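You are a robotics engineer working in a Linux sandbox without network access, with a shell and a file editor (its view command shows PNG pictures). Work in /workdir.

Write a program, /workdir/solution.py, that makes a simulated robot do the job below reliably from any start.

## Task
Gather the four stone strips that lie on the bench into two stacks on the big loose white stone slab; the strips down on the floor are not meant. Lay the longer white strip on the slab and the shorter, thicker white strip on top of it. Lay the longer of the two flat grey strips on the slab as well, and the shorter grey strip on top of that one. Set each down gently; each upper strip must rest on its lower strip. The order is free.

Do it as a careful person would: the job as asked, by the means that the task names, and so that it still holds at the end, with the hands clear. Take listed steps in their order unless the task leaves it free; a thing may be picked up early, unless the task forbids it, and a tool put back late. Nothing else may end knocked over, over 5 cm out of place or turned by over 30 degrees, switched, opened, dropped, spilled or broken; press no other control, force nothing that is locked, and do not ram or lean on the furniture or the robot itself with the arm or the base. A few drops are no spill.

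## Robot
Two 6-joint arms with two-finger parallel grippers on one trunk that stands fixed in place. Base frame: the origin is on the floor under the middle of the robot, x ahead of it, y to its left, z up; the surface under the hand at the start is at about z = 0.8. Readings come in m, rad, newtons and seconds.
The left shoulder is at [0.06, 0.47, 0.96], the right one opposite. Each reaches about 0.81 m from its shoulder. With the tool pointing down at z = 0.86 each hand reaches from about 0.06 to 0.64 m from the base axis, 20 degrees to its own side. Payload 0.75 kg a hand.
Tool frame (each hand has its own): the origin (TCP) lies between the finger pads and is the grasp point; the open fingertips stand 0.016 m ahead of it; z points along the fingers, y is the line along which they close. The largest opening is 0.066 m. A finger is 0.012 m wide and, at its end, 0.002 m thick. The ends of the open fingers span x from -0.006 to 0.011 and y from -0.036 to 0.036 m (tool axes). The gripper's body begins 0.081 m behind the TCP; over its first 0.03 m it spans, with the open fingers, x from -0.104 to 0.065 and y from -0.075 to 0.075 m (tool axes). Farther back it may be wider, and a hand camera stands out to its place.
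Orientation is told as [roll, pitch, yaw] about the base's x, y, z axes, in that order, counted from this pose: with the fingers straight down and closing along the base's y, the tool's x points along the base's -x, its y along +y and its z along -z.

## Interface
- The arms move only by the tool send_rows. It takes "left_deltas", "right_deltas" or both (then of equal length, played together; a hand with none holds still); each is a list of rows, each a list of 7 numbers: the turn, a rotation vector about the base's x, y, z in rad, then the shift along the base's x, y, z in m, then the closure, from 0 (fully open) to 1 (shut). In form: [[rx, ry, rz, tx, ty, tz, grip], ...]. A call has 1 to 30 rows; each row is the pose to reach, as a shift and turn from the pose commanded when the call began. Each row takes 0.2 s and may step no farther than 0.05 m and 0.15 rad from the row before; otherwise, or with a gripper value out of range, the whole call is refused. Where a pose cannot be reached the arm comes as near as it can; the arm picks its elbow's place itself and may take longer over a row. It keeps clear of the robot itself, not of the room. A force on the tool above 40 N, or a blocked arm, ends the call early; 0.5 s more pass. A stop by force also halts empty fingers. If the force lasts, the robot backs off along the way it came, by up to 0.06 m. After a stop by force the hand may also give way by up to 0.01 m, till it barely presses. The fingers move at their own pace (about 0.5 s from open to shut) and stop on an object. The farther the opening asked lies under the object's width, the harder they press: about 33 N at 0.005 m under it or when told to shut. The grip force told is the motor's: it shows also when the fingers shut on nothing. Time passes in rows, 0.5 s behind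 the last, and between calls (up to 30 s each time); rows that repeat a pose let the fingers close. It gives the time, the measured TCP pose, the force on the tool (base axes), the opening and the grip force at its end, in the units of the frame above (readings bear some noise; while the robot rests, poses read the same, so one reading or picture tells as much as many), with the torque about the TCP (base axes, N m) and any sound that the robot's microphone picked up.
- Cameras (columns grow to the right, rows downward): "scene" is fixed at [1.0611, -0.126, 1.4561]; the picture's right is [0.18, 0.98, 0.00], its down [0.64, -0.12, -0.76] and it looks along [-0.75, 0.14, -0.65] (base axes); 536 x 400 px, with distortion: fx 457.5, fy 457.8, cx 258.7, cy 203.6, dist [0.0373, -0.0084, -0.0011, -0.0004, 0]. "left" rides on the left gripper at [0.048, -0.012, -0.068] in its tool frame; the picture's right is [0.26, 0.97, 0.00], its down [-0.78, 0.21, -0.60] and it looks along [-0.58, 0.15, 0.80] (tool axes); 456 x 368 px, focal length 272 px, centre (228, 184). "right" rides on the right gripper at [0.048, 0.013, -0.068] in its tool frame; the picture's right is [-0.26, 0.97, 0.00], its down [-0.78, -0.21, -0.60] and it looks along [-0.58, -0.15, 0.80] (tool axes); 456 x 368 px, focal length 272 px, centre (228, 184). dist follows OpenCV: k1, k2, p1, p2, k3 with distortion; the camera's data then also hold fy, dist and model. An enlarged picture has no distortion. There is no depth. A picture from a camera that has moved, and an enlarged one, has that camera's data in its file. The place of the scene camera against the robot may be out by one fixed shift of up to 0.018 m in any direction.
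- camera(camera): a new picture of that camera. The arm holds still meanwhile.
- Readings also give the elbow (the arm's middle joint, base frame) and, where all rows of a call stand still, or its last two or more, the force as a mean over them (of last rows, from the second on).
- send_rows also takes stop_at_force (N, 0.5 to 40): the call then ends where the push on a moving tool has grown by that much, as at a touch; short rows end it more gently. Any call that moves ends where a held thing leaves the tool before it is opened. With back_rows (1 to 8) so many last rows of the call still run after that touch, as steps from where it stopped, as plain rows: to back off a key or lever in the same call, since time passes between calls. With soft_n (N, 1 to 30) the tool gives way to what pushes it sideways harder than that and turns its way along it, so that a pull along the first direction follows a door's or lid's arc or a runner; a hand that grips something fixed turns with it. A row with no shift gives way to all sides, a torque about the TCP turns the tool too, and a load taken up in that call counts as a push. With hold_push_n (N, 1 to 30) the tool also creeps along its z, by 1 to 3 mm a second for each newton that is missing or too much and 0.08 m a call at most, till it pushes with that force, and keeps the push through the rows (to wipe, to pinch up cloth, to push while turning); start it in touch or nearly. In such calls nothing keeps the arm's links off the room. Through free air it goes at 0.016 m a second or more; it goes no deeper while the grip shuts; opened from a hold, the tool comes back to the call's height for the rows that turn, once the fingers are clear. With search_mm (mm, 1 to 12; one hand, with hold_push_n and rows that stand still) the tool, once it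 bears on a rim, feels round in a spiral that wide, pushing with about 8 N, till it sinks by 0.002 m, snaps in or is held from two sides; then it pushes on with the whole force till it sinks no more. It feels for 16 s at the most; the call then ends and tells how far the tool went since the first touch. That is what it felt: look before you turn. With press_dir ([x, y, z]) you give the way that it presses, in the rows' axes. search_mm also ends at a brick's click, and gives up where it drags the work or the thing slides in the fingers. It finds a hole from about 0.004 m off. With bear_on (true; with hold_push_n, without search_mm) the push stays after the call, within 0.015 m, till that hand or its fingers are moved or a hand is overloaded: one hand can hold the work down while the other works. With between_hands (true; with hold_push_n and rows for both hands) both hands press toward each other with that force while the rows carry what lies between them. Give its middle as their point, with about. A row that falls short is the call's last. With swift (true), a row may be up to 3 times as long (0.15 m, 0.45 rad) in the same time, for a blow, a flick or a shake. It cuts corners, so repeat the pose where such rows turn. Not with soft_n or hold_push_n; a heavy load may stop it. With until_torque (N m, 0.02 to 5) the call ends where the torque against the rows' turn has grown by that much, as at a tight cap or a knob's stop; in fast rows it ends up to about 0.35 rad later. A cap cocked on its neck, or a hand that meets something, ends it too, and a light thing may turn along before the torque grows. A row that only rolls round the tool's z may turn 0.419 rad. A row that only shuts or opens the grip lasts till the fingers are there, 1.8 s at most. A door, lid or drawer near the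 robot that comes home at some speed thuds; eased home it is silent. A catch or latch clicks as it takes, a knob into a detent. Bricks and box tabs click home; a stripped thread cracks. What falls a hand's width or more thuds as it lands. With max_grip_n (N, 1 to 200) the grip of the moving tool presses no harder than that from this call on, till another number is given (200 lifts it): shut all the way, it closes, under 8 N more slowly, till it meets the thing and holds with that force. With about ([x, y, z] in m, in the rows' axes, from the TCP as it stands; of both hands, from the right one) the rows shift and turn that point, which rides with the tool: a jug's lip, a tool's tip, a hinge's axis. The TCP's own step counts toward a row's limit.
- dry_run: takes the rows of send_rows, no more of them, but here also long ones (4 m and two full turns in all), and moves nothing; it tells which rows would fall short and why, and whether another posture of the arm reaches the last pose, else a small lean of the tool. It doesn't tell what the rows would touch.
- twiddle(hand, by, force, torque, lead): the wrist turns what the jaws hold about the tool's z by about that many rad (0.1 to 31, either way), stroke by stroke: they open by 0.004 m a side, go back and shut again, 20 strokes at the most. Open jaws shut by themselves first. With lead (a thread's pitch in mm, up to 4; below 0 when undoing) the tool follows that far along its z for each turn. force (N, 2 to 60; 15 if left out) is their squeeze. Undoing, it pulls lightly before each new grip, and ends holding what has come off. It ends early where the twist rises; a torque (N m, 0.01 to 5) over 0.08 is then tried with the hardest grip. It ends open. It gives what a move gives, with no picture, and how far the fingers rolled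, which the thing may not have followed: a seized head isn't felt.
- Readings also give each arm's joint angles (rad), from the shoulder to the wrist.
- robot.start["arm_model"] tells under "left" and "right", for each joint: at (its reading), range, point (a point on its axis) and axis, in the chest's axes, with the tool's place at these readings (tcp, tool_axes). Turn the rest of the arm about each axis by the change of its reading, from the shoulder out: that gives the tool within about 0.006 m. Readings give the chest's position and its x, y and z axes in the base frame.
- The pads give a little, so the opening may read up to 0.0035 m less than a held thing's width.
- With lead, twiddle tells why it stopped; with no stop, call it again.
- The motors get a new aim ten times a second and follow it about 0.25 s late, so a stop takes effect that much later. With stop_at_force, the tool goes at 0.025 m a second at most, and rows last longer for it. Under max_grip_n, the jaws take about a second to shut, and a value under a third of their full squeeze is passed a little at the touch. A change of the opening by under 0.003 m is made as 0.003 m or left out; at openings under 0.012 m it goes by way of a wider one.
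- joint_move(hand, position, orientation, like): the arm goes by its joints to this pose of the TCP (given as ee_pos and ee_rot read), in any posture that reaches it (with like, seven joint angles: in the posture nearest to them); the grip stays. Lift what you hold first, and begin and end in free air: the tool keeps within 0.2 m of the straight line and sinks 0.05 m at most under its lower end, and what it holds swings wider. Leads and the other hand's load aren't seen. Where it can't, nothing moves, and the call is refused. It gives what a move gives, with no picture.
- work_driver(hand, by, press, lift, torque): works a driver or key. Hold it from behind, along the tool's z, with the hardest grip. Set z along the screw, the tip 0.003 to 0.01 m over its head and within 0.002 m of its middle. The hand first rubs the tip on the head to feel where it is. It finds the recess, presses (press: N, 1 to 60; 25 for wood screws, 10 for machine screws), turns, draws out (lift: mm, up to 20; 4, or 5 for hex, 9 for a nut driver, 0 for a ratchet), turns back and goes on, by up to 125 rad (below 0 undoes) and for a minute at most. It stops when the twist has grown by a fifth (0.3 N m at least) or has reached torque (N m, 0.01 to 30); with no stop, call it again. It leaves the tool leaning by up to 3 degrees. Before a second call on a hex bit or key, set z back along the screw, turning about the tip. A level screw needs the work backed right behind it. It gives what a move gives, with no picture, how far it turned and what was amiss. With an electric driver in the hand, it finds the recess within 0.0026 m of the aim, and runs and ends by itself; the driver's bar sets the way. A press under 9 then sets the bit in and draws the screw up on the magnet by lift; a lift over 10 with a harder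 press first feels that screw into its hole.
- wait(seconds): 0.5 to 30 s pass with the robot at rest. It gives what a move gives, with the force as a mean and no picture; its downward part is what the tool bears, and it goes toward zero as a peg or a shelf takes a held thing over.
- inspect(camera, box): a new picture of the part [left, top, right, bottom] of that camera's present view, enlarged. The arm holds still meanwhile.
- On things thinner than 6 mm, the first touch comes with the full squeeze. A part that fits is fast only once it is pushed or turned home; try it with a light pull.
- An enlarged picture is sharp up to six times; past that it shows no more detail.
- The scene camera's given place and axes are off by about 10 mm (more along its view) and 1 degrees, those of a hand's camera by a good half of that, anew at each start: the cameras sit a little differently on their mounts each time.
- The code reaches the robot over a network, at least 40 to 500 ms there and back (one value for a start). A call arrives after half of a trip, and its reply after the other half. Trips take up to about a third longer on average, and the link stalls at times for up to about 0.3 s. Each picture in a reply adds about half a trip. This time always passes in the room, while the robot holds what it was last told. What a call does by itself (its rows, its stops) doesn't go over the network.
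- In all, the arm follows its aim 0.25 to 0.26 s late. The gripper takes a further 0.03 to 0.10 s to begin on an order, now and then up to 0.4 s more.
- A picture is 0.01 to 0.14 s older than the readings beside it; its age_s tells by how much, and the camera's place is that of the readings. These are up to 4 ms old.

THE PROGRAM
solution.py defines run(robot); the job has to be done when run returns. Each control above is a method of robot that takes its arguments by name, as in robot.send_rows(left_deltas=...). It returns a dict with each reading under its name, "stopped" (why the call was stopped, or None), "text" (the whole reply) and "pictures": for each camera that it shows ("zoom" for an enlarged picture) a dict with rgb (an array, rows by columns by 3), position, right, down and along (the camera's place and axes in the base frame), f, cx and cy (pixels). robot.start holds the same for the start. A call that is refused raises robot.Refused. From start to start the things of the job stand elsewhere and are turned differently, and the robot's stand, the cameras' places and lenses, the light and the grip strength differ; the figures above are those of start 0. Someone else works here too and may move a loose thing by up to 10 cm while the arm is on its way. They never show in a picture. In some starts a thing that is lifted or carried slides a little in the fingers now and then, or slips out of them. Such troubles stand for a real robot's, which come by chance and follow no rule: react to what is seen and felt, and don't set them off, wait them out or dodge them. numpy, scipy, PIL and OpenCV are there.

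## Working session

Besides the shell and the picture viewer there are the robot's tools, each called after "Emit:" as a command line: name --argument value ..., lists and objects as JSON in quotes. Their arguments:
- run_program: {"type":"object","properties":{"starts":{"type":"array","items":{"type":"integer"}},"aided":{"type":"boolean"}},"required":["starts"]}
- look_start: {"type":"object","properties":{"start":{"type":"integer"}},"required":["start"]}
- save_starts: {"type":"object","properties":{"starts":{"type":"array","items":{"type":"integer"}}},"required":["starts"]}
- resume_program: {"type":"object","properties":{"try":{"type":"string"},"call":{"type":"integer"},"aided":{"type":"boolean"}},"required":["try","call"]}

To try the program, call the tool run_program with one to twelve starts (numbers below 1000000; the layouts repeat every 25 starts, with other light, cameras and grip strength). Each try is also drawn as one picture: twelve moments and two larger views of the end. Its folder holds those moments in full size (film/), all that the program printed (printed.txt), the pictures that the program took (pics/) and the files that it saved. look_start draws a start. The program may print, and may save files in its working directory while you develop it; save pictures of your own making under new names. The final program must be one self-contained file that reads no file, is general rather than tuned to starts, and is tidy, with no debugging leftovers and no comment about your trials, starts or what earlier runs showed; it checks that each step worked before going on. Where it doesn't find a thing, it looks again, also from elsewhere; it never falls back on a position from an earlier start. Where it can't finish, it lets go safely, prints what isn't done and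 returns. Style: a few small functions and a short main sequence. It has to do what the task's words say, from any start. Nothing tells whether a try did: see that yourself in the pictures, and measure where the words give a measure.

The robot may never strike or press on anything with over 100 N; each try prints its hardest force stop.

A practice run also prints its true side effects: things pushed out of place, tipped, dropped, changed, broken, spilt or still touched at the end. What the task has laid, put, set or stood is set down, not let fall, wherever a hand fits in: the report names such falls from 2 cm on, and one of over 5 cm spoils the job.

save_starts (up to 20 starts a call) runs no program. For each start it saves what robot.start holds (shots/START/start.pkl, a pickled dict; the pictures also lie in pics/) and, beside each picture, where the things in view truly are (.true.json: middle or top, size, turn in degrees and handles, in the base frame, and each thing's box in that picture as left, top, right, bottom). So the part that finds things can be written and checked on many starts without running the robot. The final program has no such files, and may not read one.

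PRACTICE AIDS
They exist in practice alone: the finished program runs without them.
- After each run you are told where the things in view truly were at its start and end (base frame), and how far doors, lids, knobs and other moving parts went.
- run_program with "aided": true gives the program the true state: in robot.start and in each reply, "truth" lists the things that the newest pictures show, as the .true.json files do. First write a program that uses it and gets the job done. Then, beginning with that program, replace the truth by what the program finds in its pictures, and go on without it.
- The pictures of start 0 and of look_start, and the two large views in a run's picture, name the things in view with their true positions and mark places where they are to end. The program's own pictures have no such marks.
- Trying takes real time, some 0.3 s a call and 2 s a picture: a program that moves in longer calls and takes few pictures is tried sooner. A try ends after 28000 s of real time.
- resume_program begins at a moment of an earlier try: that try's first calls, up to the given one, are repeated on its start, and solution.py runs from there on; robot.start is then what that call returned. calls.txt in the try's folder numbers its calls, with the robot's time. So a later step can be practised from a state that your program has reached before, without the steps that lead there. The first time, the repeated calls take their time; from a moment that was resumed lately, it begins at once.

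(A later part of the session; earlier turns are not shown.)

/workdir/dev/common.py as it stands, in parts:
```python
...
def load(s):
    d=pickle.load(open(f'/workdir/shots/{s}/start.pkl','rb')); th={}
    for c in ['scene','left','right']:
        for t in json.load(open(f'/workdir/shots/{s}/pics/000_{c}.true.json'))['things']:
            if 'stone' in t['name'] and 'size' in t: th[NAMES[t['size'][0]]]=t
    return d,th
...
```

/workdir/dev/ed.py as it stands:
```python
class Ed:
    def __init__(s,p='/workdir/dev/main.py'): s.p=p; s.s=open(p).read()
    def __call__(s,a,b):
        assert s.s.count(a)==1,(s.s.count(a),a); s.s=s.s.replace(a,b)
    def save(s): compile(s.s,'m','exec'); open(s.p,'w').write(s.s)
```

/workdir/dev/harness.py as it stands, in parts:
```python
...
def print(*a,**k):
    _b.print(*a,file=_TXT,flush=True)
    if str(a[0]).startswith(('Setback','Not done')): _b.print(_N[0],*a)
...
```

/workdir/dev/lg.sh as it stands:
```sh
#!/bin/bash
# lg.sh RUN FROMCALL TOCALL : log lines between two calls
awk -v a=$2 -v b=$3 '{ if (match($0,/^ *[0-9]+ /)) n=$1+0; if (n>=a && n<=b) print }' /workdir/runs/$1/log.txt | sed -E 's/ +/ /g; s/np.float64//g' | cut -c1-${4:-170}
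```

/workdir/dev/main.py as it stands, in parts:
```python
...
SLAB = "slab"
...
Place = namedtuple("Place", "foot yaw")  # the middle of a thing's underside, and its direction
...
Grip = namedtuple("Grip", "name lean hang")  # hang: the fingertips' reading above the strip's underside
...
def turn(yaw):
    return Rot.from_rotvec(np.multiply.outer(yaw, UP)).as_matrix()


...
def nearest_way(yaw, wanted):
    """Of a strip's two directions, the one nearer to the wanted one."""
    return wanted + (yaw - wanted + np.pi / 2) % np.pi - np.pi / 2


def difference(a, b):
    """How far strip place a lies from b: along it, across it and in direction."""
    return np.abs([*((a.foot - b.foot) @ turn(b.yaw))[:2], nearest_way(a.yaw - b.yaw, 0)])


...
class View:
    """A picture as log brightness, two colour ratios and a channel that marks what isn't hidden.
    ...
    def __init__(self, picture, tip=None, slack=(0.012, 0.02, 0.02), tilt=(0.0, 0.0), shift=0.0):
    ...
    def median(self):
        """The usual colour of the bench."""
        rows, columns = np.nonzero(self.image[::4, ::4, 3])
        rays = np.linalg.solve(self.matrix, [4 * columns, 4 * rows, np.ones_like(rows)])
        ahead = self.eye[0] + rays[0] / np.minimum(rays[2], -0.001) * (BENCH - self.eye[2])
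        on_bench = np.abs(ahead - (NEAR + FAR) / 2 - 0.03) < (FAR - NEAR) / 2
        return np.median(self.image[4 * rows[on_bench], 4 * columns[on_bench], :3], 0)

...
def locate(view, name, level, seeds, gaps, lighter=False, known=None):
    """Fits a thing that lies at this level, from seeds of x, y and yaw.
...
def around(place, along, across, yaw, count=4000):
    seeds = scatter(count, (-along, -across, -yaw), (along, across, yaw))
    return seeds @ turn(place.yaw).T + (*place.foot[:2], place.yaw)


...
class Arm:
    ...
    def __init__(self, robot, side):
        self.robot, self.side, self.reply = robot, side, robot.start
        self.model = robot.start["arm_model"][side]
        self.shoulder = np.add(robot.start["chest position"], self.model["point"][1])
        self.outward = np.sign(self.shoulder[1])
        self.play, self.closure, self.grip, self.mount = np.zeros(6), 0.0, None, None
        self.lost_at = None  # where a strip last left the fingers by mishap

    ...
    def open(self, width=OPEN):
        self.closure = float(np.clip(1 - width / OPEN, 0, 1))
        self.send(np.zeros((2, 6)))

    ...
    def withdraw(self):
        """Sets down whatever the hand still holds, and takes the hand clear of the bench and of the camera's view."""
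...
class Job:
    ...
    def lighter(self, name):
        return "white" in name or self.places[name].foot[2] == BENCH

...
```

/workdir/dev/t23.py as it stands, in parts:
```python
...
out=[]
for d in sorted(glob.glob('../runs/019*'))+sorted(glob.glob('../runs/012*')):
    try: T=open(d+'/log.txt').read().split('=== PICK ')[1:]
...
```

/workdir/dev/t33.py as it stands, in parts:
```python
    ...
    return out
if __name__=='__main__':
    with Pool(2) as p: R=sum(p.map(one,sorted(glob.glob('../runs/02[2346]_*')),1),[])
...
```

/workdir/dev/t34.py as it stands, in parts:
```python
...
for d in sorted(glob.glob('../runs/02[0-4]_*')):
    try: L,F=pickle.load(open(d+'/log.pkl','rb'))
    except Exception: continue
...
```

View /tmp/a.png

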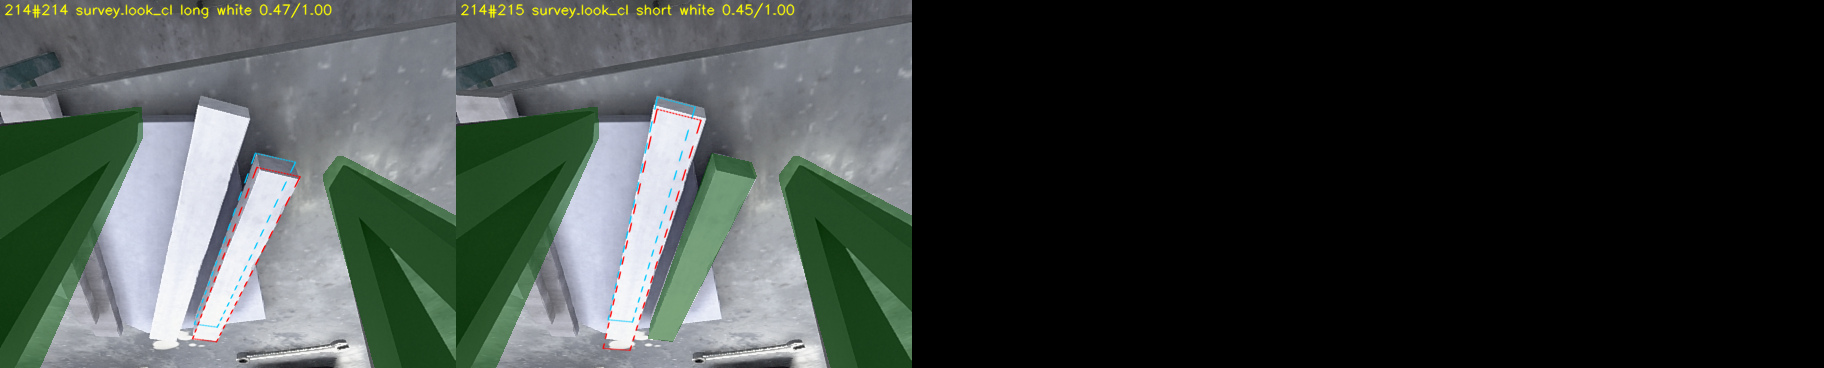

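```bash
cd /workdir/dev; cat > t41.py <<'E'
import pickle,glob,sys,numpy as np
import main as M
from multiprocessing import Pool
def view_of(f):
    st=f['view']; v=M.View.__new__(M.View)
    M.View.__init__(v,dict(f=1,cx=0,cy=0,right=[1,0,0],down=[0,1,0],along=[0,0,1],position=[0,0,0],rgb=st['rgb']))
    im=v.image; v.__dict__.update({k:x for k,x in st.items() if k not in('mask',)}); v.image=im
    m=np.unpackbits(st['mask'])[:im.shape[0]*im.shape[1]].reshape(im.shape[:2]); v.image[m==0]=0
    return v
def job(d):
    out=[]
    try: F=pickle.load(open(d+'/log.pkl','rb'))[1]
    except Exception: return out
    for i,f in enumerate(F):
        if 'look_closer.overview' not in f['where']: continue
        n=f['parts'][0]; t=f['truth'][n]; P=M.Place(np.array([*t['centre'][:2],f['level']]),M.nearest_way(np.radians(t['yaw']),f['place'][1]))
        u=f['truth'][n.replace('long','short')]
        v=view_of(f); r=M.locate(v,n,f['level'],M.around(P,.01,.005,.05),(.005,.003),*f['a'])
        rel=((np.array(u['centre'])-t['centre'])@M.turn(P.yaw))*1e3
        out.append(f"{d[8:]} #{i} {n:10s} wide {f['score']:.2f} err {(M.difference(M.Place(*f['place']),P)*1e3).round(0)}  tight {r.score:.2f} err {(M.difference(r.place,P)*1e3).round(0)} upper at {rel.round(0)}")
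    return out
if __name__=='__main__':
    np.set_printoptions(suppress=True)
    with Pool(2) as p:
        for o in p.map(job,sorted(glob.glob('../runs/02[2-7]*')+glob.glob('../runs/019*'))):
            for l in o: print(l)
E
export OMP_NUM_THREADS=1 OPENBLAS_NUM_THREADS=1; python3 t41.py
```

```text
019_start158 #66 long white wide 0.47 err [ 5.  3. 69.]  tight 0.47 err [ 6.  5. 66.] upper at [ 82.  78. -12.]
023_start178 #134 long grey  wide 0.33 err [7. 6. 5.]  tight 0.33 err [7. 4. 6.] upper at [ 19. -45.   0.]
023_start178 #163 long grey  wide 0.34 err [6. 4. 6.]  tight 0.34 err [6. 4. 4.] upper at [ 21. -43.   0.]
023_start179 #189 long grey  wide 0.34 err [70. 33.  1.]  tight 0.40 err [ 1.  1. 47.] upper at [-27. -42.   0.]
023_start179 #218 long grey  wide 0.33 err [79. 32. 15.]  tight 0.34 err [ 1.  5. 51.] upper at [-27. -42.   0.]
023_start179 #247 long grey  wide 0.32 err [79. 34. 15.]  tight 0.33 err [ 1.  6. 49.] upper at [-27. -42.   0.]
023_start179 #277 long grey  wide 0.33 err [83. 37. 11.]  tight 0.33 err [ 2.  4. 55.] upper at [-27. -42.   0.]
023_start179 #308 long grey  wide 0.33 err [87. 35. 17.]  tight 0.32 err [ 2.  1. 41.] upper at [-27. -42.   0.]
023_start179 #337 long grey  wide 0.32 err [78. 32. 11.]  tight 0.33 err [ 2.  5. 55.] upper at [-27. -42.   0.]
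023_start179 #367 long grey  wide 0.32 err [82. 31. 16.]  tight 0.33 err [ 2.  4. 54.] upper at [-27. -42.   0.]
023_start179 #396 long grey  wide 0.32 err [78. 29.  9.]  tight 0.33 err [ 2.  3. 47.] upper at [-27. -42.   0.]
023_start179 #426 long grey  wide 0.31 err [78. 33. 14.]  tight 0.33 err [ 1.  7. 54.] upper at [-27. -42.   0.]
023_start179 #457 long grey  wide 0.33 err [83. 39. 12.]  tight 0.32 err [ 2.  2. 44.] upper at [-27. -42.   0.]
023_start179 #486 long grey  wide 0.33 err [82. 32. 16.]  tight 0.32 err [ 2.  3. 40.] upper at [-27. -42.   0.]
023_start179 #515 long grey  wide 0.33 err [83. 39. 17.]  tight 0.33 err [ 2.  2. 40.] upper at [-27. -42.   0.]
023_start179 #545 long grey  wide 0.32 err [78. 35. 15.]  tight 0.34 err [ 2.  3. 52.] upper at [-27. -42.   0.]
023_start179 #574 long grey  wide 0.32 err [78. 33. 14.]  tight 0.34 err [ 2.  5. 52.] upper at [-27. -42.   0.]
023_start179 #604 long grey  wide 0.32 err [83. 37. 11.]  tight 0.34 err [ 1.  5. 55.] upper at [-27. -42.   0.]
023_start179 #633 long grey  wide 0.32 err [78. 34. 10.]  tight 0.35 err [ 1.  5. 53.] upper at [-27. -42.   0.]
023_start179 #651 long grey  wide 0.33 err [83. 37. 17.]  tight 0.34 err [ 2.  3. 41.] upper at [-27. -42.   0.]
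023_start179 #666 long grey  wide 0.31 err [83. 36. 15.]  tight 0.33 err [ 2.  5. 50.] upper at [-27. -42.   0.]
023_start184 #161 long grey  wide 0.28 err [52. 30. 25.]  tight 0.29 err [27.  4. 24.] upper at [ 45. -74. -15.]
023_start185 #189 long white wide 0.49 err [3. 1. 1.]  tight 0.49 err [3. 3. 2.] upper at [-28. 114.  -1.]
023_start185 #206 long white wide 0.49 err [3. 2. 0.]  tight 0.49 err [3. 3. 1.] upper at [-29. 114.  -1.]
023_start186 #135 long grey  wide 0.38 err [36. 39. 28.]  tight 0.41 err [4. 4. 6.] upper at [ 2.  2. 12.]
023_start186 #173 long grey  wide 0.31 err [26.  8. 16.]  tight 0.25 err [10.  9. 55.] upper at [ 0. 11. 12.]
023_start186 #212 long grey  wide 0.29 err [3. 2. 4.]  tight 0.25 err [13.  7. 34.] upper at [ 0. 11. 12.]
023_start186 #251 long grey  wide 0.29 err [7. 2. 6.]  tight 0.23 err [ 9.  0. 23.] upper at [-0. 12. 12.]
023_start186 #291 long grey  wide 0.29 err [7. 3. 6.]  tight 0.23 err [ 8.  0. 37.] upper at [-0. 12. 12.]
023_start186 #329 long grey  wide 0.29 err [13.  1.  3.]  tight 0.25 err [ 9.  1. 30.] upper at [-0. 12. 12.]
023_start186 #359 long grey  wide 0.22 err [65. 15.  2.]  tight 0.23 err [9. 7. 8.] upper at [ 1. 14. 12.]
023_start186 #389 long grey  wide 0.29 err [27. 13.  7.]  tight 0.25 err [28. 10. 22.] upper at [ 2. 14. 12.]
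023_start186 #425 long grey  wide 0.28 err [31. 19.  1.]  tight 0.25 err [ 7.  6. 18.] upper at [ 1. 14. 12.]
023_start186 #460 long grey  wide 0.26 err [31. 15.  3.]  tight 0.24 err [ 7.  4. 11.] upper at [ 2. 14. 12.]
023_start186 #496 long grey  wide 0.27 err [35. 16.  8.]  tight 0.25 err [13.  7. 17.] upper at [ 2. 14. 12.]
023_start186 #531 long grey  wide 0.26 err [31. 16.  3.]  tight 0.24 err [ 7.  5. 12.] upper at [ 2. 14. 12.]
023_start186 #581 long white wide 0.48 err [ 6. 18. 39.]  tight 0.48 err [ 6. 18. 39.] upper at [-25.  87.   0.]
024_start175 #135 long grey  wide 0.34 err [ 2.  6. 54.]  tight 0.34 err [ 3.  7. 52.] upper at [ -0. -46.   0.]
024_start179 #107 long grey  wide 0.34 err [ 1.  2. 33.]  tight 0.34 err [ 1.  1. 33.] upper at [-28. -49.   0.]
024_start184 #138 long grey  wide 0.32 err [18.  1. 21.]  tight 0.32 err [18.  0. 23.] upper at [ 12. -39.   0.]
024_start184 #286 long white wide 0.46 err [ 2.  8. 64.]  tight 0.46 err [ 2.  8. 61.] upper at [-85. 114.   1.]
024_start184 #305 long white wide 0.42 err [ 1.  7. 51.]  tight 0.42 err [ 1.  6. 54.] upper at [-85. 115.   1.]
024_start184 #323 long white wide 0.47 err [ 2.  8. 54.]  tight 0.47 err [ 2.  7. 54.] upper at [-85. 115.   1.]
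024_start184 #342 long white wide 0.46 err [ 3.  7. 55.]  tight 0.46 err [ 3.  8. 54.] upper at [-87. 117.   1.]
024_start186 #204 long grey  wide 0.40 err [ 3.  3. 16.]  tight 0.40 err [ 4.  2. 17.] upper at [ 3.  4. 12.]
024_start187 #236 long white wide 0.47 err [ 3.  4. 20.]  tight 0.47 err [ 4.  3. 21.] upper at [ 7. 38.  5.]
024_start189 #166 long grey  wide 0.37 err [ 1.  9. 82.]  tight 0.37 err [ 1.  7. 81.] upper at [ 7.  5. 12.]
024_start189 #196 long grey  wide 0.35 err [ 4.  8. 78.]  tight 0.35 err [ 5. 10. 74.] upper at [ 7.  5. 12.]
024_start189 #226 long grey  wide 0.36 err [ 4.  9. 75.]  tight 0.36 err [ 4.  5. 76.] upper at [ 7.  5. 12.]
024_start189 #256 long grey  wide 0.35 err [ 8.  5. 75.]  tight 0.35 err [ 9.  7. 78.] upper at [ 7.  6. 12.]
024_start189 #286 long grey  wide 0.36 err [ 5.  9. 74.]  tight 0.36 err [ 5.  8. 77.] upper at [ 7.  6. 12.]
024_start189 #316 long grey  wide 0.34 err [10.  7. 77.]  tight 0.34 err [ 2.  7. 80.] upper at [ 7.  6. 12.]
024_start189 #346 long grey  wide 0.34 err [ 4.  6. 71.]  tight 0.34 err [ 4.  4. 74.] upper at [ 6.  7. 12.]
024_start189 #376 long grey  wide 0.34 err [ 9.  6. 74.]  tight 0.34 err [ 9.  2. 75.] upper at [ 6.  7. 12.]
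024_start189 #406 long grey  wide 0.34 err [ 5.  9. 74.]  tight 0.34 err [ 5.  5. 74.] upper at [ 5.  7. 12.]
024_start189 #445 long grey  wide 0.33 err [ 6. 11. 64.]  tight 0.33 err [ 6.  7. 66.] upper at [ 6.  8. 12.]
024_start189 #475 long grey  wide 0.33 err [ 6.  7. 59.]  tight 0.33 err [ 6.  8. 60.] upper at [ 6.  8. 12.]
024_start189 #505 long grey  wide 0.33 err [ 5.  6. 71.]  tight 0.33 err [ 5.  5. 71.] upper at [ 6.  8. 12.]
026_start206 #155 long grey  wide 0.36 err [ 2.  7. 38.]  tight 0.36 err [ 0.  5. 30.] upper at [-5.  0. 12.]
026_start208 #307 long white wide 0.51 err [ 5.  8. 59.]  tight 0.51 err [ 5.  7. 58.] upper at [ 23. -39.   5.]
026_start208 #352 long grey  wide 0.36 err [ 3.  9. 55.]  tight 0.36 err [ 3. 10. 54.] upper at [ 23. -23.   4.]
026_start208 #377 long grey  wide 0.38 err [ 1.  8. 51.]  tight 0.38 err [ 1.  6. 49.] upper at [ 25. -35.   0.]
026_start208 #396 long grey  wide 0.35 err [ 2.  6. 50.]  tight 0.35 err [ 2.  7. 52.] upper at [ 20. -71.   0.]
026_start209 #162 long grey  wide 0.33 err [17.  7. 25.]  tight 0.33 err [ 1.  5. 18.] upper at [ 18. -42.   4.]
026_start209 #189 long grey  wide 0.33 err [13.  3. 12.]  tight 0.34 err [16.  8. 16.] upper at [ 18. -43.   4.]
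026_start209 #229 long grey  wide 0.35 err [ 6.  3. 19.]  tight 0.34 err [ 8.  6. 22.] upper at [ 18. -43.   4.]
026_start209 #269 long grey  wide 0.35 err [ 9.  3. 27.]  tight 0.34 err [11.  8. 25.] upper at [ 18. -43.   4.]
026_start209 #298 long grey  wide 0.30 err [17.  9. 17.]  tight 0.30 err [17.  5. 17.] upper at [ 18. -50.   0.]
026_start209 #328 long grey  wide 0.30 err [21.  3. 23.]  tight 0.30 err [ 8.  6. 19.] upper at [ 17. -54.   0.]
027_start211 #106 long grey  wide 0.45 err [4. 4. 7.]  tight 0.45 err [4. 4. 8.] upper at [ -3. -32.   4.]
027_start212 #79 long grey  wide 0.30 err [2. 5. 5.]  tight 0.30 err [3. 3. 7.] upper at [ -0. -48.   0.]
027_start212 #143 long white wide 0.50 err [ 4.  3. 24.]  tight 0.50 err [ 5.  1. 23.] upper at [-1. 42.  3.]
027_start212 #161 long white wide 0.48 err [ 3.  2. 24.]  tight 0.48 err [ 4.  2. 24.] upper at [-2. 59.  3.]
027_start213 #81 long grey  wide 0.35 err [5. 5. 1.]  tight 0.35 err [5. 7. 1.] upper at [  2. -49.   0.]
027_start213 #112 long grey  wide 0.35 err [8. 7. 1.]  tight 0.35 err [8. 6. 3.] upper at [  1. -48.   0.]
027_start213 #177 long white wide 0.50 err [ 2.  2. 20.]  tight 0.50 err [ 2.  1. 19.] upper at [ 1. 41.  3.]
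027_start213 #195 long white wide 0.49 err [ 2.  0. 17.]  tight 0.49 err [ 2.  1. 17.] upper at [ 0. 66.  3.]
027_start214 #81 long grey  wide 0.41 err [ 1. 10. 80.]  tight 0.41 err [ 1. 10. 79.] upper at [ -4. -29.   4.]
027_start214 #120 long grey  wide 0.40 err [ 2.  7. 79.]  tight 0.40 err [ 2.  7. 79.] upper at [ -5. -31.   4.]
027_start214 #214 long white wide 0.47 err [43. 51. 16.]  tight 0.50 err [1. 1. 8.] upper at [ 3. 48.  3.]
027_start215 #79 long grey  wide 0.36 err [1. 2. 7.]  tight 0.36 err [1. 3. 7.] upper at [ 10. -44.   0.]
027_start215 #142 long white wide 0.50 err [21. 11. 30.]  tight 0.41 err [27. 12. 37.] upper at [-6. 45.  3.]
027_start215 #161 long white wide 0.49 err [21.  7. 31.]  tight 0.37 err [27. 12. 37.] upper at [-5. 51.  3.]
027_start216 #84 long grey  wide 0.32 err [ 3.  1. 74.]  tight 0.32 err [ 4.  1. 75.] upper at [  8. -10.  12.]
027_start216 #124 long grey  wide 0.40 err [ 3.  0. 76.]  tight 0.40 err [ 3.  0. 75.] upper at [  3. -32.   4.]
027_start216 #308 long white wide 0.43 err [43. 19.  7.]  tight 0.25 err [ 1.  2. 73.] upper at [-7. 14. 25.]
```

```bash
cd /workdir/dev; cp main.py main_v11.py; python3 - <<'E'
from ed import Ed
rep=Ed()
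rep("""        self.proven_offset = self.offset  # the last one that a grip bore out
""","""        self.offsets = []  # the offset at each grip
""")
rep("""    def top(self, name):
""","""    def settle_offset(self):
        \"\"\"Goes by the offset at the last grip, unless that is far from the usual one.\"\"\"
        offsets = self.offsets or [np.zeros(3)]
        usual = np.median(offsets, 0)
        self.offset = offsets[-1] if np.linalg.norm(offsets[-1] - usual) < 0.045 else usual

    def top(self, name):
""")
rep("""        self.offset = self.proven_offset
""","""        self.settle_offset()
""")
rep("""        arm.grip, self.proven_offset = Grip(shape, lean, max(hang, 0.0)), self.offset
""","""        arm.grip = Grip(shape, lean, max(hang, 0.0))
        self.offsets.append(self.offset)
        self.settle_offset()
""")
rep("""        arm.withdraw()
        if (difference(seen.place, self.laid[lower]) > (0.035, 0.018, 0.15)).any():
""","""        arm.withdraw()
        seeds = around(self.laid[lower], 0.01, 0.005, 0.05)
        unmoved = locate(view, lower, self.top(SLAB), seeds, (0.005, 0.003), self.lighter(lower))
        if unmoved.score > seen.score - 0.06:
            seen = unmoved
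        if (difference(seen.place, self.laid[lower]) > (0.035, 0.018, 0.15)).any():
""")
rep.save()
E
cat main.py harness.py inject_slab.py > ../solution.py
```

```text
(no output)
```

Emit:
run_program --starts '[203,205,206,208,209,210]' --aided true

```text
start 203: the program ran to its end; ended at 485 s after 303 calls; force stops 1, the hardest at 40 N; side effects: slab white was pushed out of place; picture: runs/028_start203/film.png
truly, at the start (base frame, m): stone strip middle [0.457, 0.245, 0.81], turned 173.0 degrees; white stone slab middle [0.39, 0.0, 0.807], turned -21.0 degrees; stone strip middle [0.465, 0.451, 0.815], turned -87.0 degrees; broken stone strip middle [0.421, -0.225, 0.806], turned -175.0 degrees; broken stone strip middle [0.493, -0.312, 0.806], turned -176.0 degrees; spanner middle [0.665, 0.15, 0.804], turned 94.0 degrees; bench scale tare button middle [0.734, 0.095, 0.819], slid to -0.0 (shut 0.0, open 0.002); batch card middle [0.72, -0.15, 0.801], turned 90.0 degrees; rubber stamp middle [0.45, -0.49, 0.839], turned 90.0 degrees; finished tile middle [0.59, 0.51, 0.805], turned 91.0 degrees; spray bottle middle [0.78, 0.34, 0.935], turned -100.0 degrees
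truly, at the end (base frame, m): stone strip middle [0.369, 0.113, 0.825], turned -159.0 degrees; white stone slab middle [0.371, 0.068, 0.807], turned -2.0 degrees; stone strip middle [0.369, 0.115, 0.85], turned -158.0 degrees; broken stone strip middle [0.364, 0.03, 0.821], turned -161.0 degrees; broken stone strip middle [0.363, 0.033, 0.833], turned -160.0 degrees; rubber stamp middle [0.45, -0.49, 0.839], turned 90.0 degrees
truly, parts that move: bench scale tare button slides from 0 (shut) to 2 (open) mm: -0 at the start, -0 to -0 on the way, -0 at the end; spray bottle trigger turns from 0 (shut) to 20 (open) degrees: -0 at the start, -0 to -0 on the way, -0 at the end
175 Setback: TEST SHOVE while holding short white, from [0.39, 0.0, 0.807] -21.0
191 Setback: TEST SHOVE to [0.371, 0.068, 0.807] -2.0
216 Setback: the place for the short white strip has changed.

start 205: the program ran to its end; ended at 601 s after 321 calls; force stops 1, the hardest at 40 N; side effects: slab white was pushed out of place; picture: runs/028_start205/film.png
truly, at the start (base frame, m): stone strip middle [0.474, 0.258, 0.81], turned -2.0 degrees; white stone slab middle [0.394, 0.014, 0.807], turned -166.0 degrees; stone strip middle [0.384, 0.442, 0.815], turned -162.0 degrees; broken stone strip middle [0.45, -0.21, 0.806], turned -180.0 degrees; broken stone strip middle [0.561, -0.31, 0.806], turned 158.0 degrees; spanner middle [0.665, 0.15, 0.804], turned 94.0 degrees
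truly, at the end (base frame, m): stone strip middle [0.351, 0.131, 0.825], turned 49.0 degrees; white stone slab middle [0.378, 0.092, 0.807], turned -152.0 degrees; stone strip middle [0.354, 0.134, 0.85], turned -131.0 degrees; broken stone strip middle [0.382, 0.017, 0.821], turned -123.0 degrees; broken stone strip middle [0.383, 0.019, 0.833], turned -123.0 degrees; rubber stamp middle [0.45, -0.49, 0.839], turned 90.0 degrees
truly, parts that move: bench scale tare button slides from 0 (shut) to 2 (open) mm: -0 at the start, -0 to -0 on the way, -0 at the end
124 Setback: the long white strip has been moved.
191 Setback: TEST SHOVE while holding short white, from [0.394, 0.015, 0.807] -166.0
206 Setback: TEST SHOVE to [0.378, 0.092, 0.807] -152.0
228 Setback: the place for the short white strip has changed.

start 206: the program ran to its end; ended at 548 s after 286 calls; force stops 1, the hardest at 40 N; side effects: slab white was pushed out of place; picture: runs/028_start206/film.png
truly, at the start (base frame, m): stone strip middle [0.415, 0.336, 0.81], turned -6.0 degrees; white stone slab middle [0.441, 0.057, 0.807], turned 11.0 degrees; stone strip middle [0.381, 0.414, 0.815], turned 172.0 degrees; broken stone strip middle [0.413, -0.212, 0.806], turned 2.0 degrees; broken stone strip middle [0.45, -0.26, 0.806], turned -180.0 degrees
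truly, at the end (base frame, m): stone strip middle [0.428, 0.179, 0.825], turned 42.0 degrees; white stone slab middle [0.443, 0.137, 0.807], turned 19.0 degrees; stone strip middle [0.429, 0.177, 0.85], turned -139.0 degrees; broken stone strip middle [0.427, 0.049, 0.821], turned 46.0 degrees; broken stone strip middle [0.425, 0.058, 0.833], turned -135.0 degrees; rubber stamp middle [0.45, -0.44, 0.839], turned 90.0 degrees
truly, parts that move: bench scale tare button slides from 0 (shut) to 2 (open) mm: -0 at the start, -0 to -0 on the way, -0 at the end
121 Setback: TEST SHOVE while holding long white, from [0.441, 0.057, 0.807] 11.0
138 Setback: TEST SHOVE to [0.443, 0.137, 0.807] 19.0
152 Setback: the place for the long white strip has changed.
228 Setback: the short white strip has been moved.

start 208: the program ran to its end; ended at 1957 s after 1208 calls; force stops 0; side effects: slab white was pushed out of place; picture: runs/028_start208/film.png
truly, at the start (base frame, m): stone strip middle [0.492, 0.25, 0.81], turned 174.0 degrees; white stone slab middle [0.421, 0.04, 0.807], turned 7.0 degrees; stone strip middle [0.531, 0.345, 0.815], turned -15.0 degrees; broken stone strip middle [0.489, -0.192, 0.806], turned 9.0 degrees; broken stone strip middle [0.391, -0.343, 0.806], turned -41.0 degrees; rubber stamp middle [0.5, -0.49, 0.839], turned 90.0 degrees
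truly, at the end (base frame, m): stone strip middle [0.396, 0.183, 0.825], turned -133.0 degrees; white stone slab middle [0.41, 0.131, 0.807], turned 21.0 degrees; stone strip middle [0.416, 0.104, 0.842], turned 27.0 degrees; broken stone strip middle [0.386, 0.061, 0.821], turned 44.0 degrees; broken stone strip middle [0.403, 0.029, 0.821], turned 46.0 degrees; rubber stamp middle [0.5, -0.49, 0.839], turned 90.0 degrees
truly, parts that move: bench scale tare button slides from 0 (shut) to 2 (open) mm: -0 at the start, -0 to -0 on the way, -0 at the end
119 Setback: the long white strip has been moved.
187 Setback: TEST SHOVE while holding short white, from [0.421, 0.04, 0.807] 7.0
202 Setback: TEST SHOVE to [0.409, 0.131, 0.807] 21.0
280 Setback: the short white strip isn't on the long white strip.
347 Setback: the fingers didn't shut on the short white strip.
432 Setback: the short white strip isn't on the long white strip.
499 Setback: the fingers didn't shut on the short white strip.
588 Setback: the short white strip isn't on the long white strip.
656 Setback: the fingers didn't shut on the short white strip.
744 Setback: the short white strip isn't on the long white strip.
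811 Setback: the fingers didn't shut on the short white strip.
897 Setback: the short white strip isn't on the long white strip.
965 Setback: the fingers didn't shut on the short white strip.
1050 Setback: the short grey strip isn't on the long grey strip.
1073 Setback: the short grey strip has been moved.
1159 Setback: the short white strip isn't on the long white strip.
1208 Not done: the long grey strip doesn't rest on the slab.
1208 Not done: the short grey strip doesn't rest on the long grey strip.
1208 Not done: the short white strip doesn't rest on the long white strip.

start 209: the program ran to its end; ended at 998 s after 544 calls; force stops 1, the hardest at 40 N; side effects: strip tipped; slab white was pushed out of place; picture: runs/028_start209/film.png
truly, at the start (base frame, m): stone strip middle [0.492, 0.289, 0.81], turned -177.0 degrees; white stone slab middle [0.388, 0.038, 0.807], turned 88.0 degrees; stone strip middle [0.413, 0.45, 0.815], turned 86.0 degrees; broken stone strip middle [0.53, -0.178, 0.806], turned -2.0 degrees; broken stone strip middle [0.339, -0.259, 0.806], turned -14.0 degrees; finished tile middle [0.59, 0.51, 0.805], turned 91.0 degrees; spanner middle [0.665, 0.15, 0.804], turned 94.0 degrees; spray bottle middle [0.78, 0.34, 0.935], turned -100.0 degrees; wax block middle [0.73, 0.5, 0.815], turned 94.0 degrees; bench scale tare button middle [0.734, 0.095, 0.819], slid to -0.0 (shut 0.0, open 0.002); batch card middle [0.72, -0.15, 0.801], turned 90.0 degrees
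truly, at the end (base frame, m): stone strip middle [0.488, 0.329, 0.817], turned -173.0 degrees; white stone slab middle [0.382, 0.115, 0.807], turned 98.0 degrees; stone strip middle [0.412, 0.455, 0.815], turned 86.0 degrees; broken stone strip middle [0.37, 0.042, 0.821], turned -21.0 degrees; broken stone strip middle [0.373, 0.041, 0.833], turned -21.0 degrees; rubber stamp middle [0.45, -0.49, 0.839], turned 90.0 degrees
truly, parts that move: bench scale tare button slides from 0 (shut) to 2 (open) mm: -0 at the start, -0 to -0 on the way, -0 at the end
72 Setback: the short grey strip slipped out of the fingers.
96 Setback: the short grey strip slipped out of the fingers.
178 Setback: TEST SHOVE while holding long white, from [0.388, 0.038, 0.807] 88.0
195 Setback: TEST SHOVE to [0.382, 0.115, 0.807] 98.0
208 Setback: the place for the long white strip has changed.
263 Setback: the long white strip slipped out of the fingers.
293 Setback: the fingers didn't shut on the long white strip.
331 Setback: the fingers didn't shut on the long white strip.
361 Setback: the fingers didn't shut on the long white strip.
396 Setback: the fingers didn't shut on the long white strip.
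412 Setback: the long white strip has been moved.
427 Setback: the long white strip has been moved.
454 Setback: the fingers didn't shut on the long white strip.
486 Setback: the fingers didn't shut on the long white strip.
508 Setback: the fingers didn't shut on the long white strip.
537 Setback: the fingers didn't shut on the long white strip.
544 Not done: the long white strip doesn't rest on the slab.
544 Not done: the short white strip doesn't rest on the long white strip.

start 210: the program ran to its end; ended at 512 s after 263 calls; force stops 1, the hardest at 40 N; side effects: slab white was pushed out of place; picture: runs/028_start210/film.png
truly, at the start (base frame, m): stone strip middle [0.503, 0.229, 0.81], turned -2.0 degrees; white stone slab middle [0.45, 0.017, 0.807], turned 5.0 degrees; stone strip middle [0.403, 0.349, 0.815], turned 161.0 degrees; broken stone strip middle [0.532, -0.216, 0.806], turned -170.0 degrees; broken stone strip middle [0.435, -0.305, 0.806], turned 166.0 degrees; rubber stamp middle [0.5, -0.49, 0.839], turned 90.0 degrees; batch card middle [0.77, -0.15, 0.801], turned 90.0 degrees; ink pad middle [0.64, -0.46, 0.808], turned 90.0 degrees
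truly, at the end (base frame, m): stone strip middle [0.386, 0.135, 0.825], turned 43.0 degrees; white stone slab middle [0.436, 0.09, 0.807], turned 18.0 degrees; stone strip middle [0.411, 0.071, 0.842], turned -149.0 degrees; broken stone strip middle [0.397, 0.023, 0.821], turned -136.0 degrees; broken stone strip middle [0.406, 0.017, 0.833], turned -140.0 degrees; rubber stamp middle [0.5, -0.49, 0.839], turned 90.0 degrees
truly, parts that move: bench scale tare button slides from 0 (shut) to 2 (open) mm: -0 at the start, -0 to -0 on the way, -0 at the end
59 Setback: the short grey strip has been moved.
181 Setback: TEST SHOVE while holding short white, from [0.45, 0.017, 0.807] 5.0
200 Setback: TEST SHOVE to [0.436, 0.09, 0.807] 18.0
263 Not done: the long grey strip doesn't rest on the slab.
263 Not done: the short grey strip doesn't rest on the long grey strip.
263 Not done: the long white strip doesn't rest on the slab.
263 Not done: the short white strip doesn't rest on the long white strip.
```

```bash
cd /workdir/dev; ./lg.sh 028_start209 250 335 190
```

```text
250 left pick.hover.go tip [0.4956 0.2892 0.8468] yaw 7.1 err [-2. -0. 6.] [-0.1 0.5 1.8] F [-1.6 0.6 -4.1] w 0.0577 
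 fit#168 pick.hover.locate ['long white'] [0.4952 0.2888 0.8 ] yaw 6.5 score 0.30/0.60 tilt [-1.3 0.9] 0.1s
 CHANGE long white 0.0 call 253
254 left pick.feel_down tip [0.4966 0.2882 0.8354] yaw 6.5 err [-4. -3. 0.] [ 1.4 -0.6 -1.8] F [ 4. -1.1 6.2] w 0.0577 
255 left pick.feel_down tip [0.4947 0.2885 0.8241] yaw 6.4 err [-2. -2. -2.] [-0.6 -0.3 -1.3] F [ 4.2 -1.5 5.8] w 0.0577 
256 left pick.feel_down tip [0.4953 0.2882 0.8141] yaw 6.3 err [-4. -4. -4.] [ 0.1 -0.6 -0.4] F [ 5.8 -1.8 6.2] w 0.0577 
257 left pick.feel_down tip [0.4957 0.2885 0.8073] yaw 6.2 err [-2. -4. -6.] [ 0.5 -0.3 -1.2] F [ 2.2 -0.2 5.4] w 0.0577 
258 left pick.feel_down tip [0.4946 0.2889 0.802 ] yaw 6.5 err [3. 3. 0.] [-0.6 0.1 -2.3] F [-6.5 1.6 3.2] w 0.0577 
259 left pick.feel_down tip [0.4943 0.2892 0.8002] yaw 6.5 err [-0. 2. -1.] [-0.9 0.4 1.2] F [-4.9 0.8 12.2] w 0.0574 
 grip Grip(name='long white', lean=(0.0), hang=(0.00020603199598934197)) offset [ 0.0068 -0.0085 0. ] mount [0.0061 0.0022 0.0022]
 TRUTH long white [0.491, 0.295, 0.819] -176.0 tilt 5 [0.8, 0.838]
262 left carry.go tip [0.4968 0.293 0.8402] yaw 7.1 err [11. 11. 10.] [ 1.6 4.2 -5. ] F [-2.9 0.4 -9.1] w 0.0347 
 TRUTH long white [0.489, 0.32, 0.817] -177.0 tilt 90 [0.8, 0.834]
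Setback: the long white strip slipped out of the fingers.
265 left withdraw.rise tip [0.5013 0.2927 0.9009] yaw 7.1 err [3. 9. 2.] [ 2.4 -0. -4.4] F [ -3. 2. -10.] w 0.0199 
267 left withdraw.go tip [0.2328 0.2978 1.0441] yaw 0.0 err [-12. -23. -0.] [ 2.8 -2.2 14.1] F [ 9.2 -8.4 5.1] w 0.0661 
270 SURVEY {'slab': [0.47], 'long white': [0.41, 0.1, 0.43, 0.38, 0.1, 0.39], 'short white': [0.13, 0.16, 0.43, 0.37, 0.16, 0.43]} checked {'short grey'}
 short grey [0.3708 0.0517 0.827 ] 159.1 truth [0.373, 0.041, 0.833] -21.0 tilt 0
 long grey [0.3708 0.0517 0.815 ] 159.1 truth [0.37, 0.042, 0.821] -21.0 tilt 0
 slab [0.3841 0.1262 0.8 ] 97.7 truth [0.382, 0.115, 0.807] 98.0 tilt 0
 long white [0.4949 0.3356 0.8 ] 2.5 truth [0.489, 0.32, 0.817] -177.0 tilt 90
 short white [0.4182 0.4713 0.8 ] -94.4 truth [0.413, 0.45, 0.815] 86.0 tilt 0
=== PICK long white
271 left pick.overview.go tip [0.3286 0.3237 0.9146] yaw 2.4 err [ 7. 21. -1.] [-4.8 3.8 -0.4] F [-2.3 -0.6 5.1] w 0.0661 
 fit#182 pick.overview.locate ['long white'] [0.4856 0.3316 0.8 ] yaw 6.7 score 0.25/1.00 tilt [-0.6 -3.7] 0.2s
275 left pick.hover.go tip [0.483 0.3312 0.8379] yaw 6.5 err [-0. -0. -5.] [-2.6 -0.4 -7.1] F [-17.2 5. -0.7] w 0.0581 
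276 left pick.hover.go tip [0.4871 0.3327 0.8447] yaw 6.5 err [-1. 5. -5.] [ 1.5 1. -0.3] F [-4.8 2. -7.7] w 0.0581 
 fit#183 pick.hover.locate ['long white'] [0.4892 0.3236 0.8 ] yaw 6.2 score 0.14/0.60 tilt [-0.7 -5.7] 0.2s
 CHANGE long white 0.0 call 279
280 left pick.hover.go tip [0.4912 0.3231 0.8465] yaw 6.5 err [-2. -0. 6.] [ 2. -0.4 1.5] F [-18.6 6.7 -0.9] w 0.0581 
 fit#184 pick.hover.locate ['long white'] [0.4979 0.3263 0.8 ] yaw 5.5 score 0.15/0.62 tilt [-0.1 -4. ] 0.2s
 CHANGE long white 0.0 call 283
284 left pick.feel_down tip [0.5003 0.3269 0.8381] yaw 5.6 err [-2. -7. 2.] [2.4 0.6 1.5] F [-11.9 3.3 2.5] w 0.0581 
285 left pick.feel_down tip [0.4978 0.3271 0.8282] yaw 5.3 err [ 0. -2. -3.] [-0.1 0.8 0.1] F [ 4.3 -1.7 5.9] w 0.0581 
286 left pick.feel_down tip [0.4978 0.327 0.8167] yaw 5.3 err [-0. -0. -3.] [-0.1 0.7 -1.5] F [ 4.7 -1.5 6.2] w 0.0581 
287 left pick.feel_down tip [0.4954 0.3269 0.8076] yaw 5.8 err [3. 7. 5.] [-2.5 0.6 -2.4] F [-6.1 2.5 2.7] w 0.0581 
288 left pick.feel_down tip [0.4968 0.326 0.8039] yaw 5.6 err [3. 5. 2.] [-1.1 -0.3 -0.7] F [-16.8 6. 2.6] w 0.0581 
289 left pick.feel_down tip [0.4959 0.326 0.8003] yaw 5.3 err [ 1. 0. -3.] [-2. -0.3 -0.6] F [-1.7 0.2 7.1] w 0.0577 
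290 left pick.feel_down tip [0.498 0.3259 0.8 ] yaw 4.7 err [ -1. -6. -14.] [ 0.1 -0.4 2.7] F [-10.9 2.9 9.6] w 0.0577 
291 left pick.feel_down tip [0.4985 0.3258 0.7999] yaw 4.4 err [ 0. -3. -5.] [ 0.4 -0.1 2.9] F [-23. 5.5 13. ] w 0.0574 
 TRUTH long white [0.489, 0.325, 0.817] -177.0 tilt 90 [0.8, 0.834]
Setback: the fingers didn't shut on the long white strip.
295 left withdraw.rise tip [0.5003 0.3274 0.8594] yaw 5.4 err [5. 8. 0.] [-1.1 -0.6 -0.8] F [-2.2 2.2 -9.9] w 0.0399 
297 left withdraw.go tip [0.2311 0.299 1.0382] yaw -0.1 err [ -0. -11. -2.] [ 1.1 -1. 8.2] F [ 9.9 -8.8 4.2] w 0.0658 
300 SURVEY {'slab': [0.47], 'long white': [0.41, 0.1, 0.41, 0.38, 0.1, 0.38], 'short white': [0.13, 0.16, 0.41, 0.37, 0.16, 0.42]} checked {'short grey'}
 short grey [0.3708 0.0517 0.827 ] 159.1 truth [0.373, 0.041, 0.833] -21.0 tilt 0
 long grey [0.3708 0.0517 0.815 ] 159.1 truth [0.37, 0.042, 0.821] -21.0 tilt 0
 slab [0.3841 0.1263 0.8 ] 97.7 truth [0.382, 0.115, 0.807] 98.0 tilt 0
 long white [0.4872 0.3408 0.8 ] -176.8 truth [0.489, 0.325, 0.817] -177.0 tilt 90
 short white [0.4182 0.4749 0.8 ] -94.1 truth [0.413, 0.451, 0.815] 86.0 tilt 0
=== PICK long white
301 left pick.overview.go tip [0.3207 0.324 0.912 ] yaw 2.9 err [13. 20. -4.] [-5.1 0.9 -3. ] F [ 2.7 -3.7 6.8] w 0.0658 
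 fit#198 pick.overview.locate ['long white'] [0.4857 0.341 0.8 ] yaw 6.9 score 0.25/1.00 tilt [-2.3 -2.9] 0.3s
305 left pick.hover.go tip [0.4807 0.3413 0.8404] yaw 7.0 err [ 3. 15. 2.] [-5. 0.3 -4.6] F [-17.4 5.2 -0.4] w 0.0577 
306 left pick.hover.go tip [0.4884 0.341 0.8455] yaw 6.8 err [-2. -3. -1.] [ 2.7 -0. 0.5] F [-6.7 2.4 -7.7] w 0.0577 
 fit#199 pick.hover.locate ['long white'] [0.4926 0.3201 0.8 ] yaw 6.3 score 0.14/0.54 tilt [-2.1 -4.6] 0.2s
 CHANGE long white 0.0 call 309
310 left pick.hover.go tip [0.4935 0.3191 0.8429] yaw 6.3 err [-0. -0. -1.] [ 0.9 -1. -2.1] F [-18.3 6.6 -0.3] w 0.0577 
 fit#200 pick.hover.locate ['long white'] [0.488 0.3291 0.8 ] yaw 6.8 score 0.13/0.60 tilt [-1.5 -4.9] 0.2s
 CHANGE long white 0.0 call 313
314 left pick.hover.go tip [0.4906 0.331 0.8426] yaw 6.7 err [-0. -0. -1.] [ 2.7 2. -2.4] F [19.5 -7.5 -2.9] w 0.0577 
 fit#201 pick.hover.locate ['long white'] [0.4969 0.3197 0.8 ] yaw 6.5 score 0.13/0.61 tilt [-1. -4.] 0.2s
 CHANGE long white 0.0 call 317
318 left pick.hover.go tip [0.4967 0.322 0.846 ] yaw 6.8 err [ 0. -2. 6.] [-0.2 2.3 1. ] F [-18.6 6.9 -1.7] w 0.0577 
 fit#202 pick.hover.locate ['long white'] [0.4939 0.3295 0.8 ] yaw 6.1 score 0.13/0.60 tilt [-0.3 -4.3] 0.2s
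 CHANGE long white 0.0 call 321
322 left pick.feel_down tip [0.4924 0.3289 0.8346] yaw 6.0 err [ 3. 5. -2.] [-1.4 -0.6 -1.6] F [ 6.4 -2.2 5. ] w 0.0577 
323 left pick.feel_down tip [0.494 0.3295 0.8243] yaw 6.1 err [ 2. 0. -1.] [ 0.1 0. -0.3] F [ 4. -2. 6.3] w 0.0577 
324 left pick.feel_down tip [0.494 0.3305 0.8145] yaw 6.1 err [ 2. 0. -1.] [ 0.1 1. -0.1] F [ 4.9 -1.2 6.4] w 0.0577 
325 left pick.feel_down tip [0.4932 0.3302 0.8091] yaw 6.1 err [-5. 1. -1.] [-0.7 0.7 0.4] F [ 4.9 -2.3 5.7] w 0.0577 
326 left pick.feel_down tip [0.4928 0.3294 0.8048] yaw 6.1 err [-4. 4. -1.] [-1.1 -0.1 -0.7] F [ 0.7 -0.2 5.7] w 0.0577 
327 left pick.feel_down tip [0.4936 0.3297 0.8011] yaw 6.1 err [ 4. -2. -1.] [-0.2 0.3 -0.7] F [-0.7 1.6 6.1] w 0.0577 
328 left pick.feel_down tip [0.495 0.3285 0.8004] yaw 5.8 err [ 3. -7. -6.] [ 1.2 -1. 2.3] F [-3.5 1.2 8.4] w 0.0577 
329 left pick.feel_down tip [0.4953 0.3285 0.8002] yaw 5.8 err [-2. -2. -0.] [ 0.2 -0. 2.8] F [-4. 2. 13.9] w 0.0574 
 TRUTH long white [0.488, 0.328, 0.817] -176.0 tilt 90 [0.8, 0.834]
Setback: the fingers didn't shut on the long white strip.
333 left withdraw.rise tip [0.4957 0.328 0.8594] yaw 5.7 err [-5. 3. -7.] [ 1.8 -1.1 -0.8] F [-3.7 1.4 -9.7] w 0.0399 
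335 left withdraw.go tip [0.2333 0.2971 1.0411] yaw 0.4 err [-11. -17. 7.] [ 3.3 -2.9 11.1] F [ 8.9 -7.6 3.8] w 0.0661 
```

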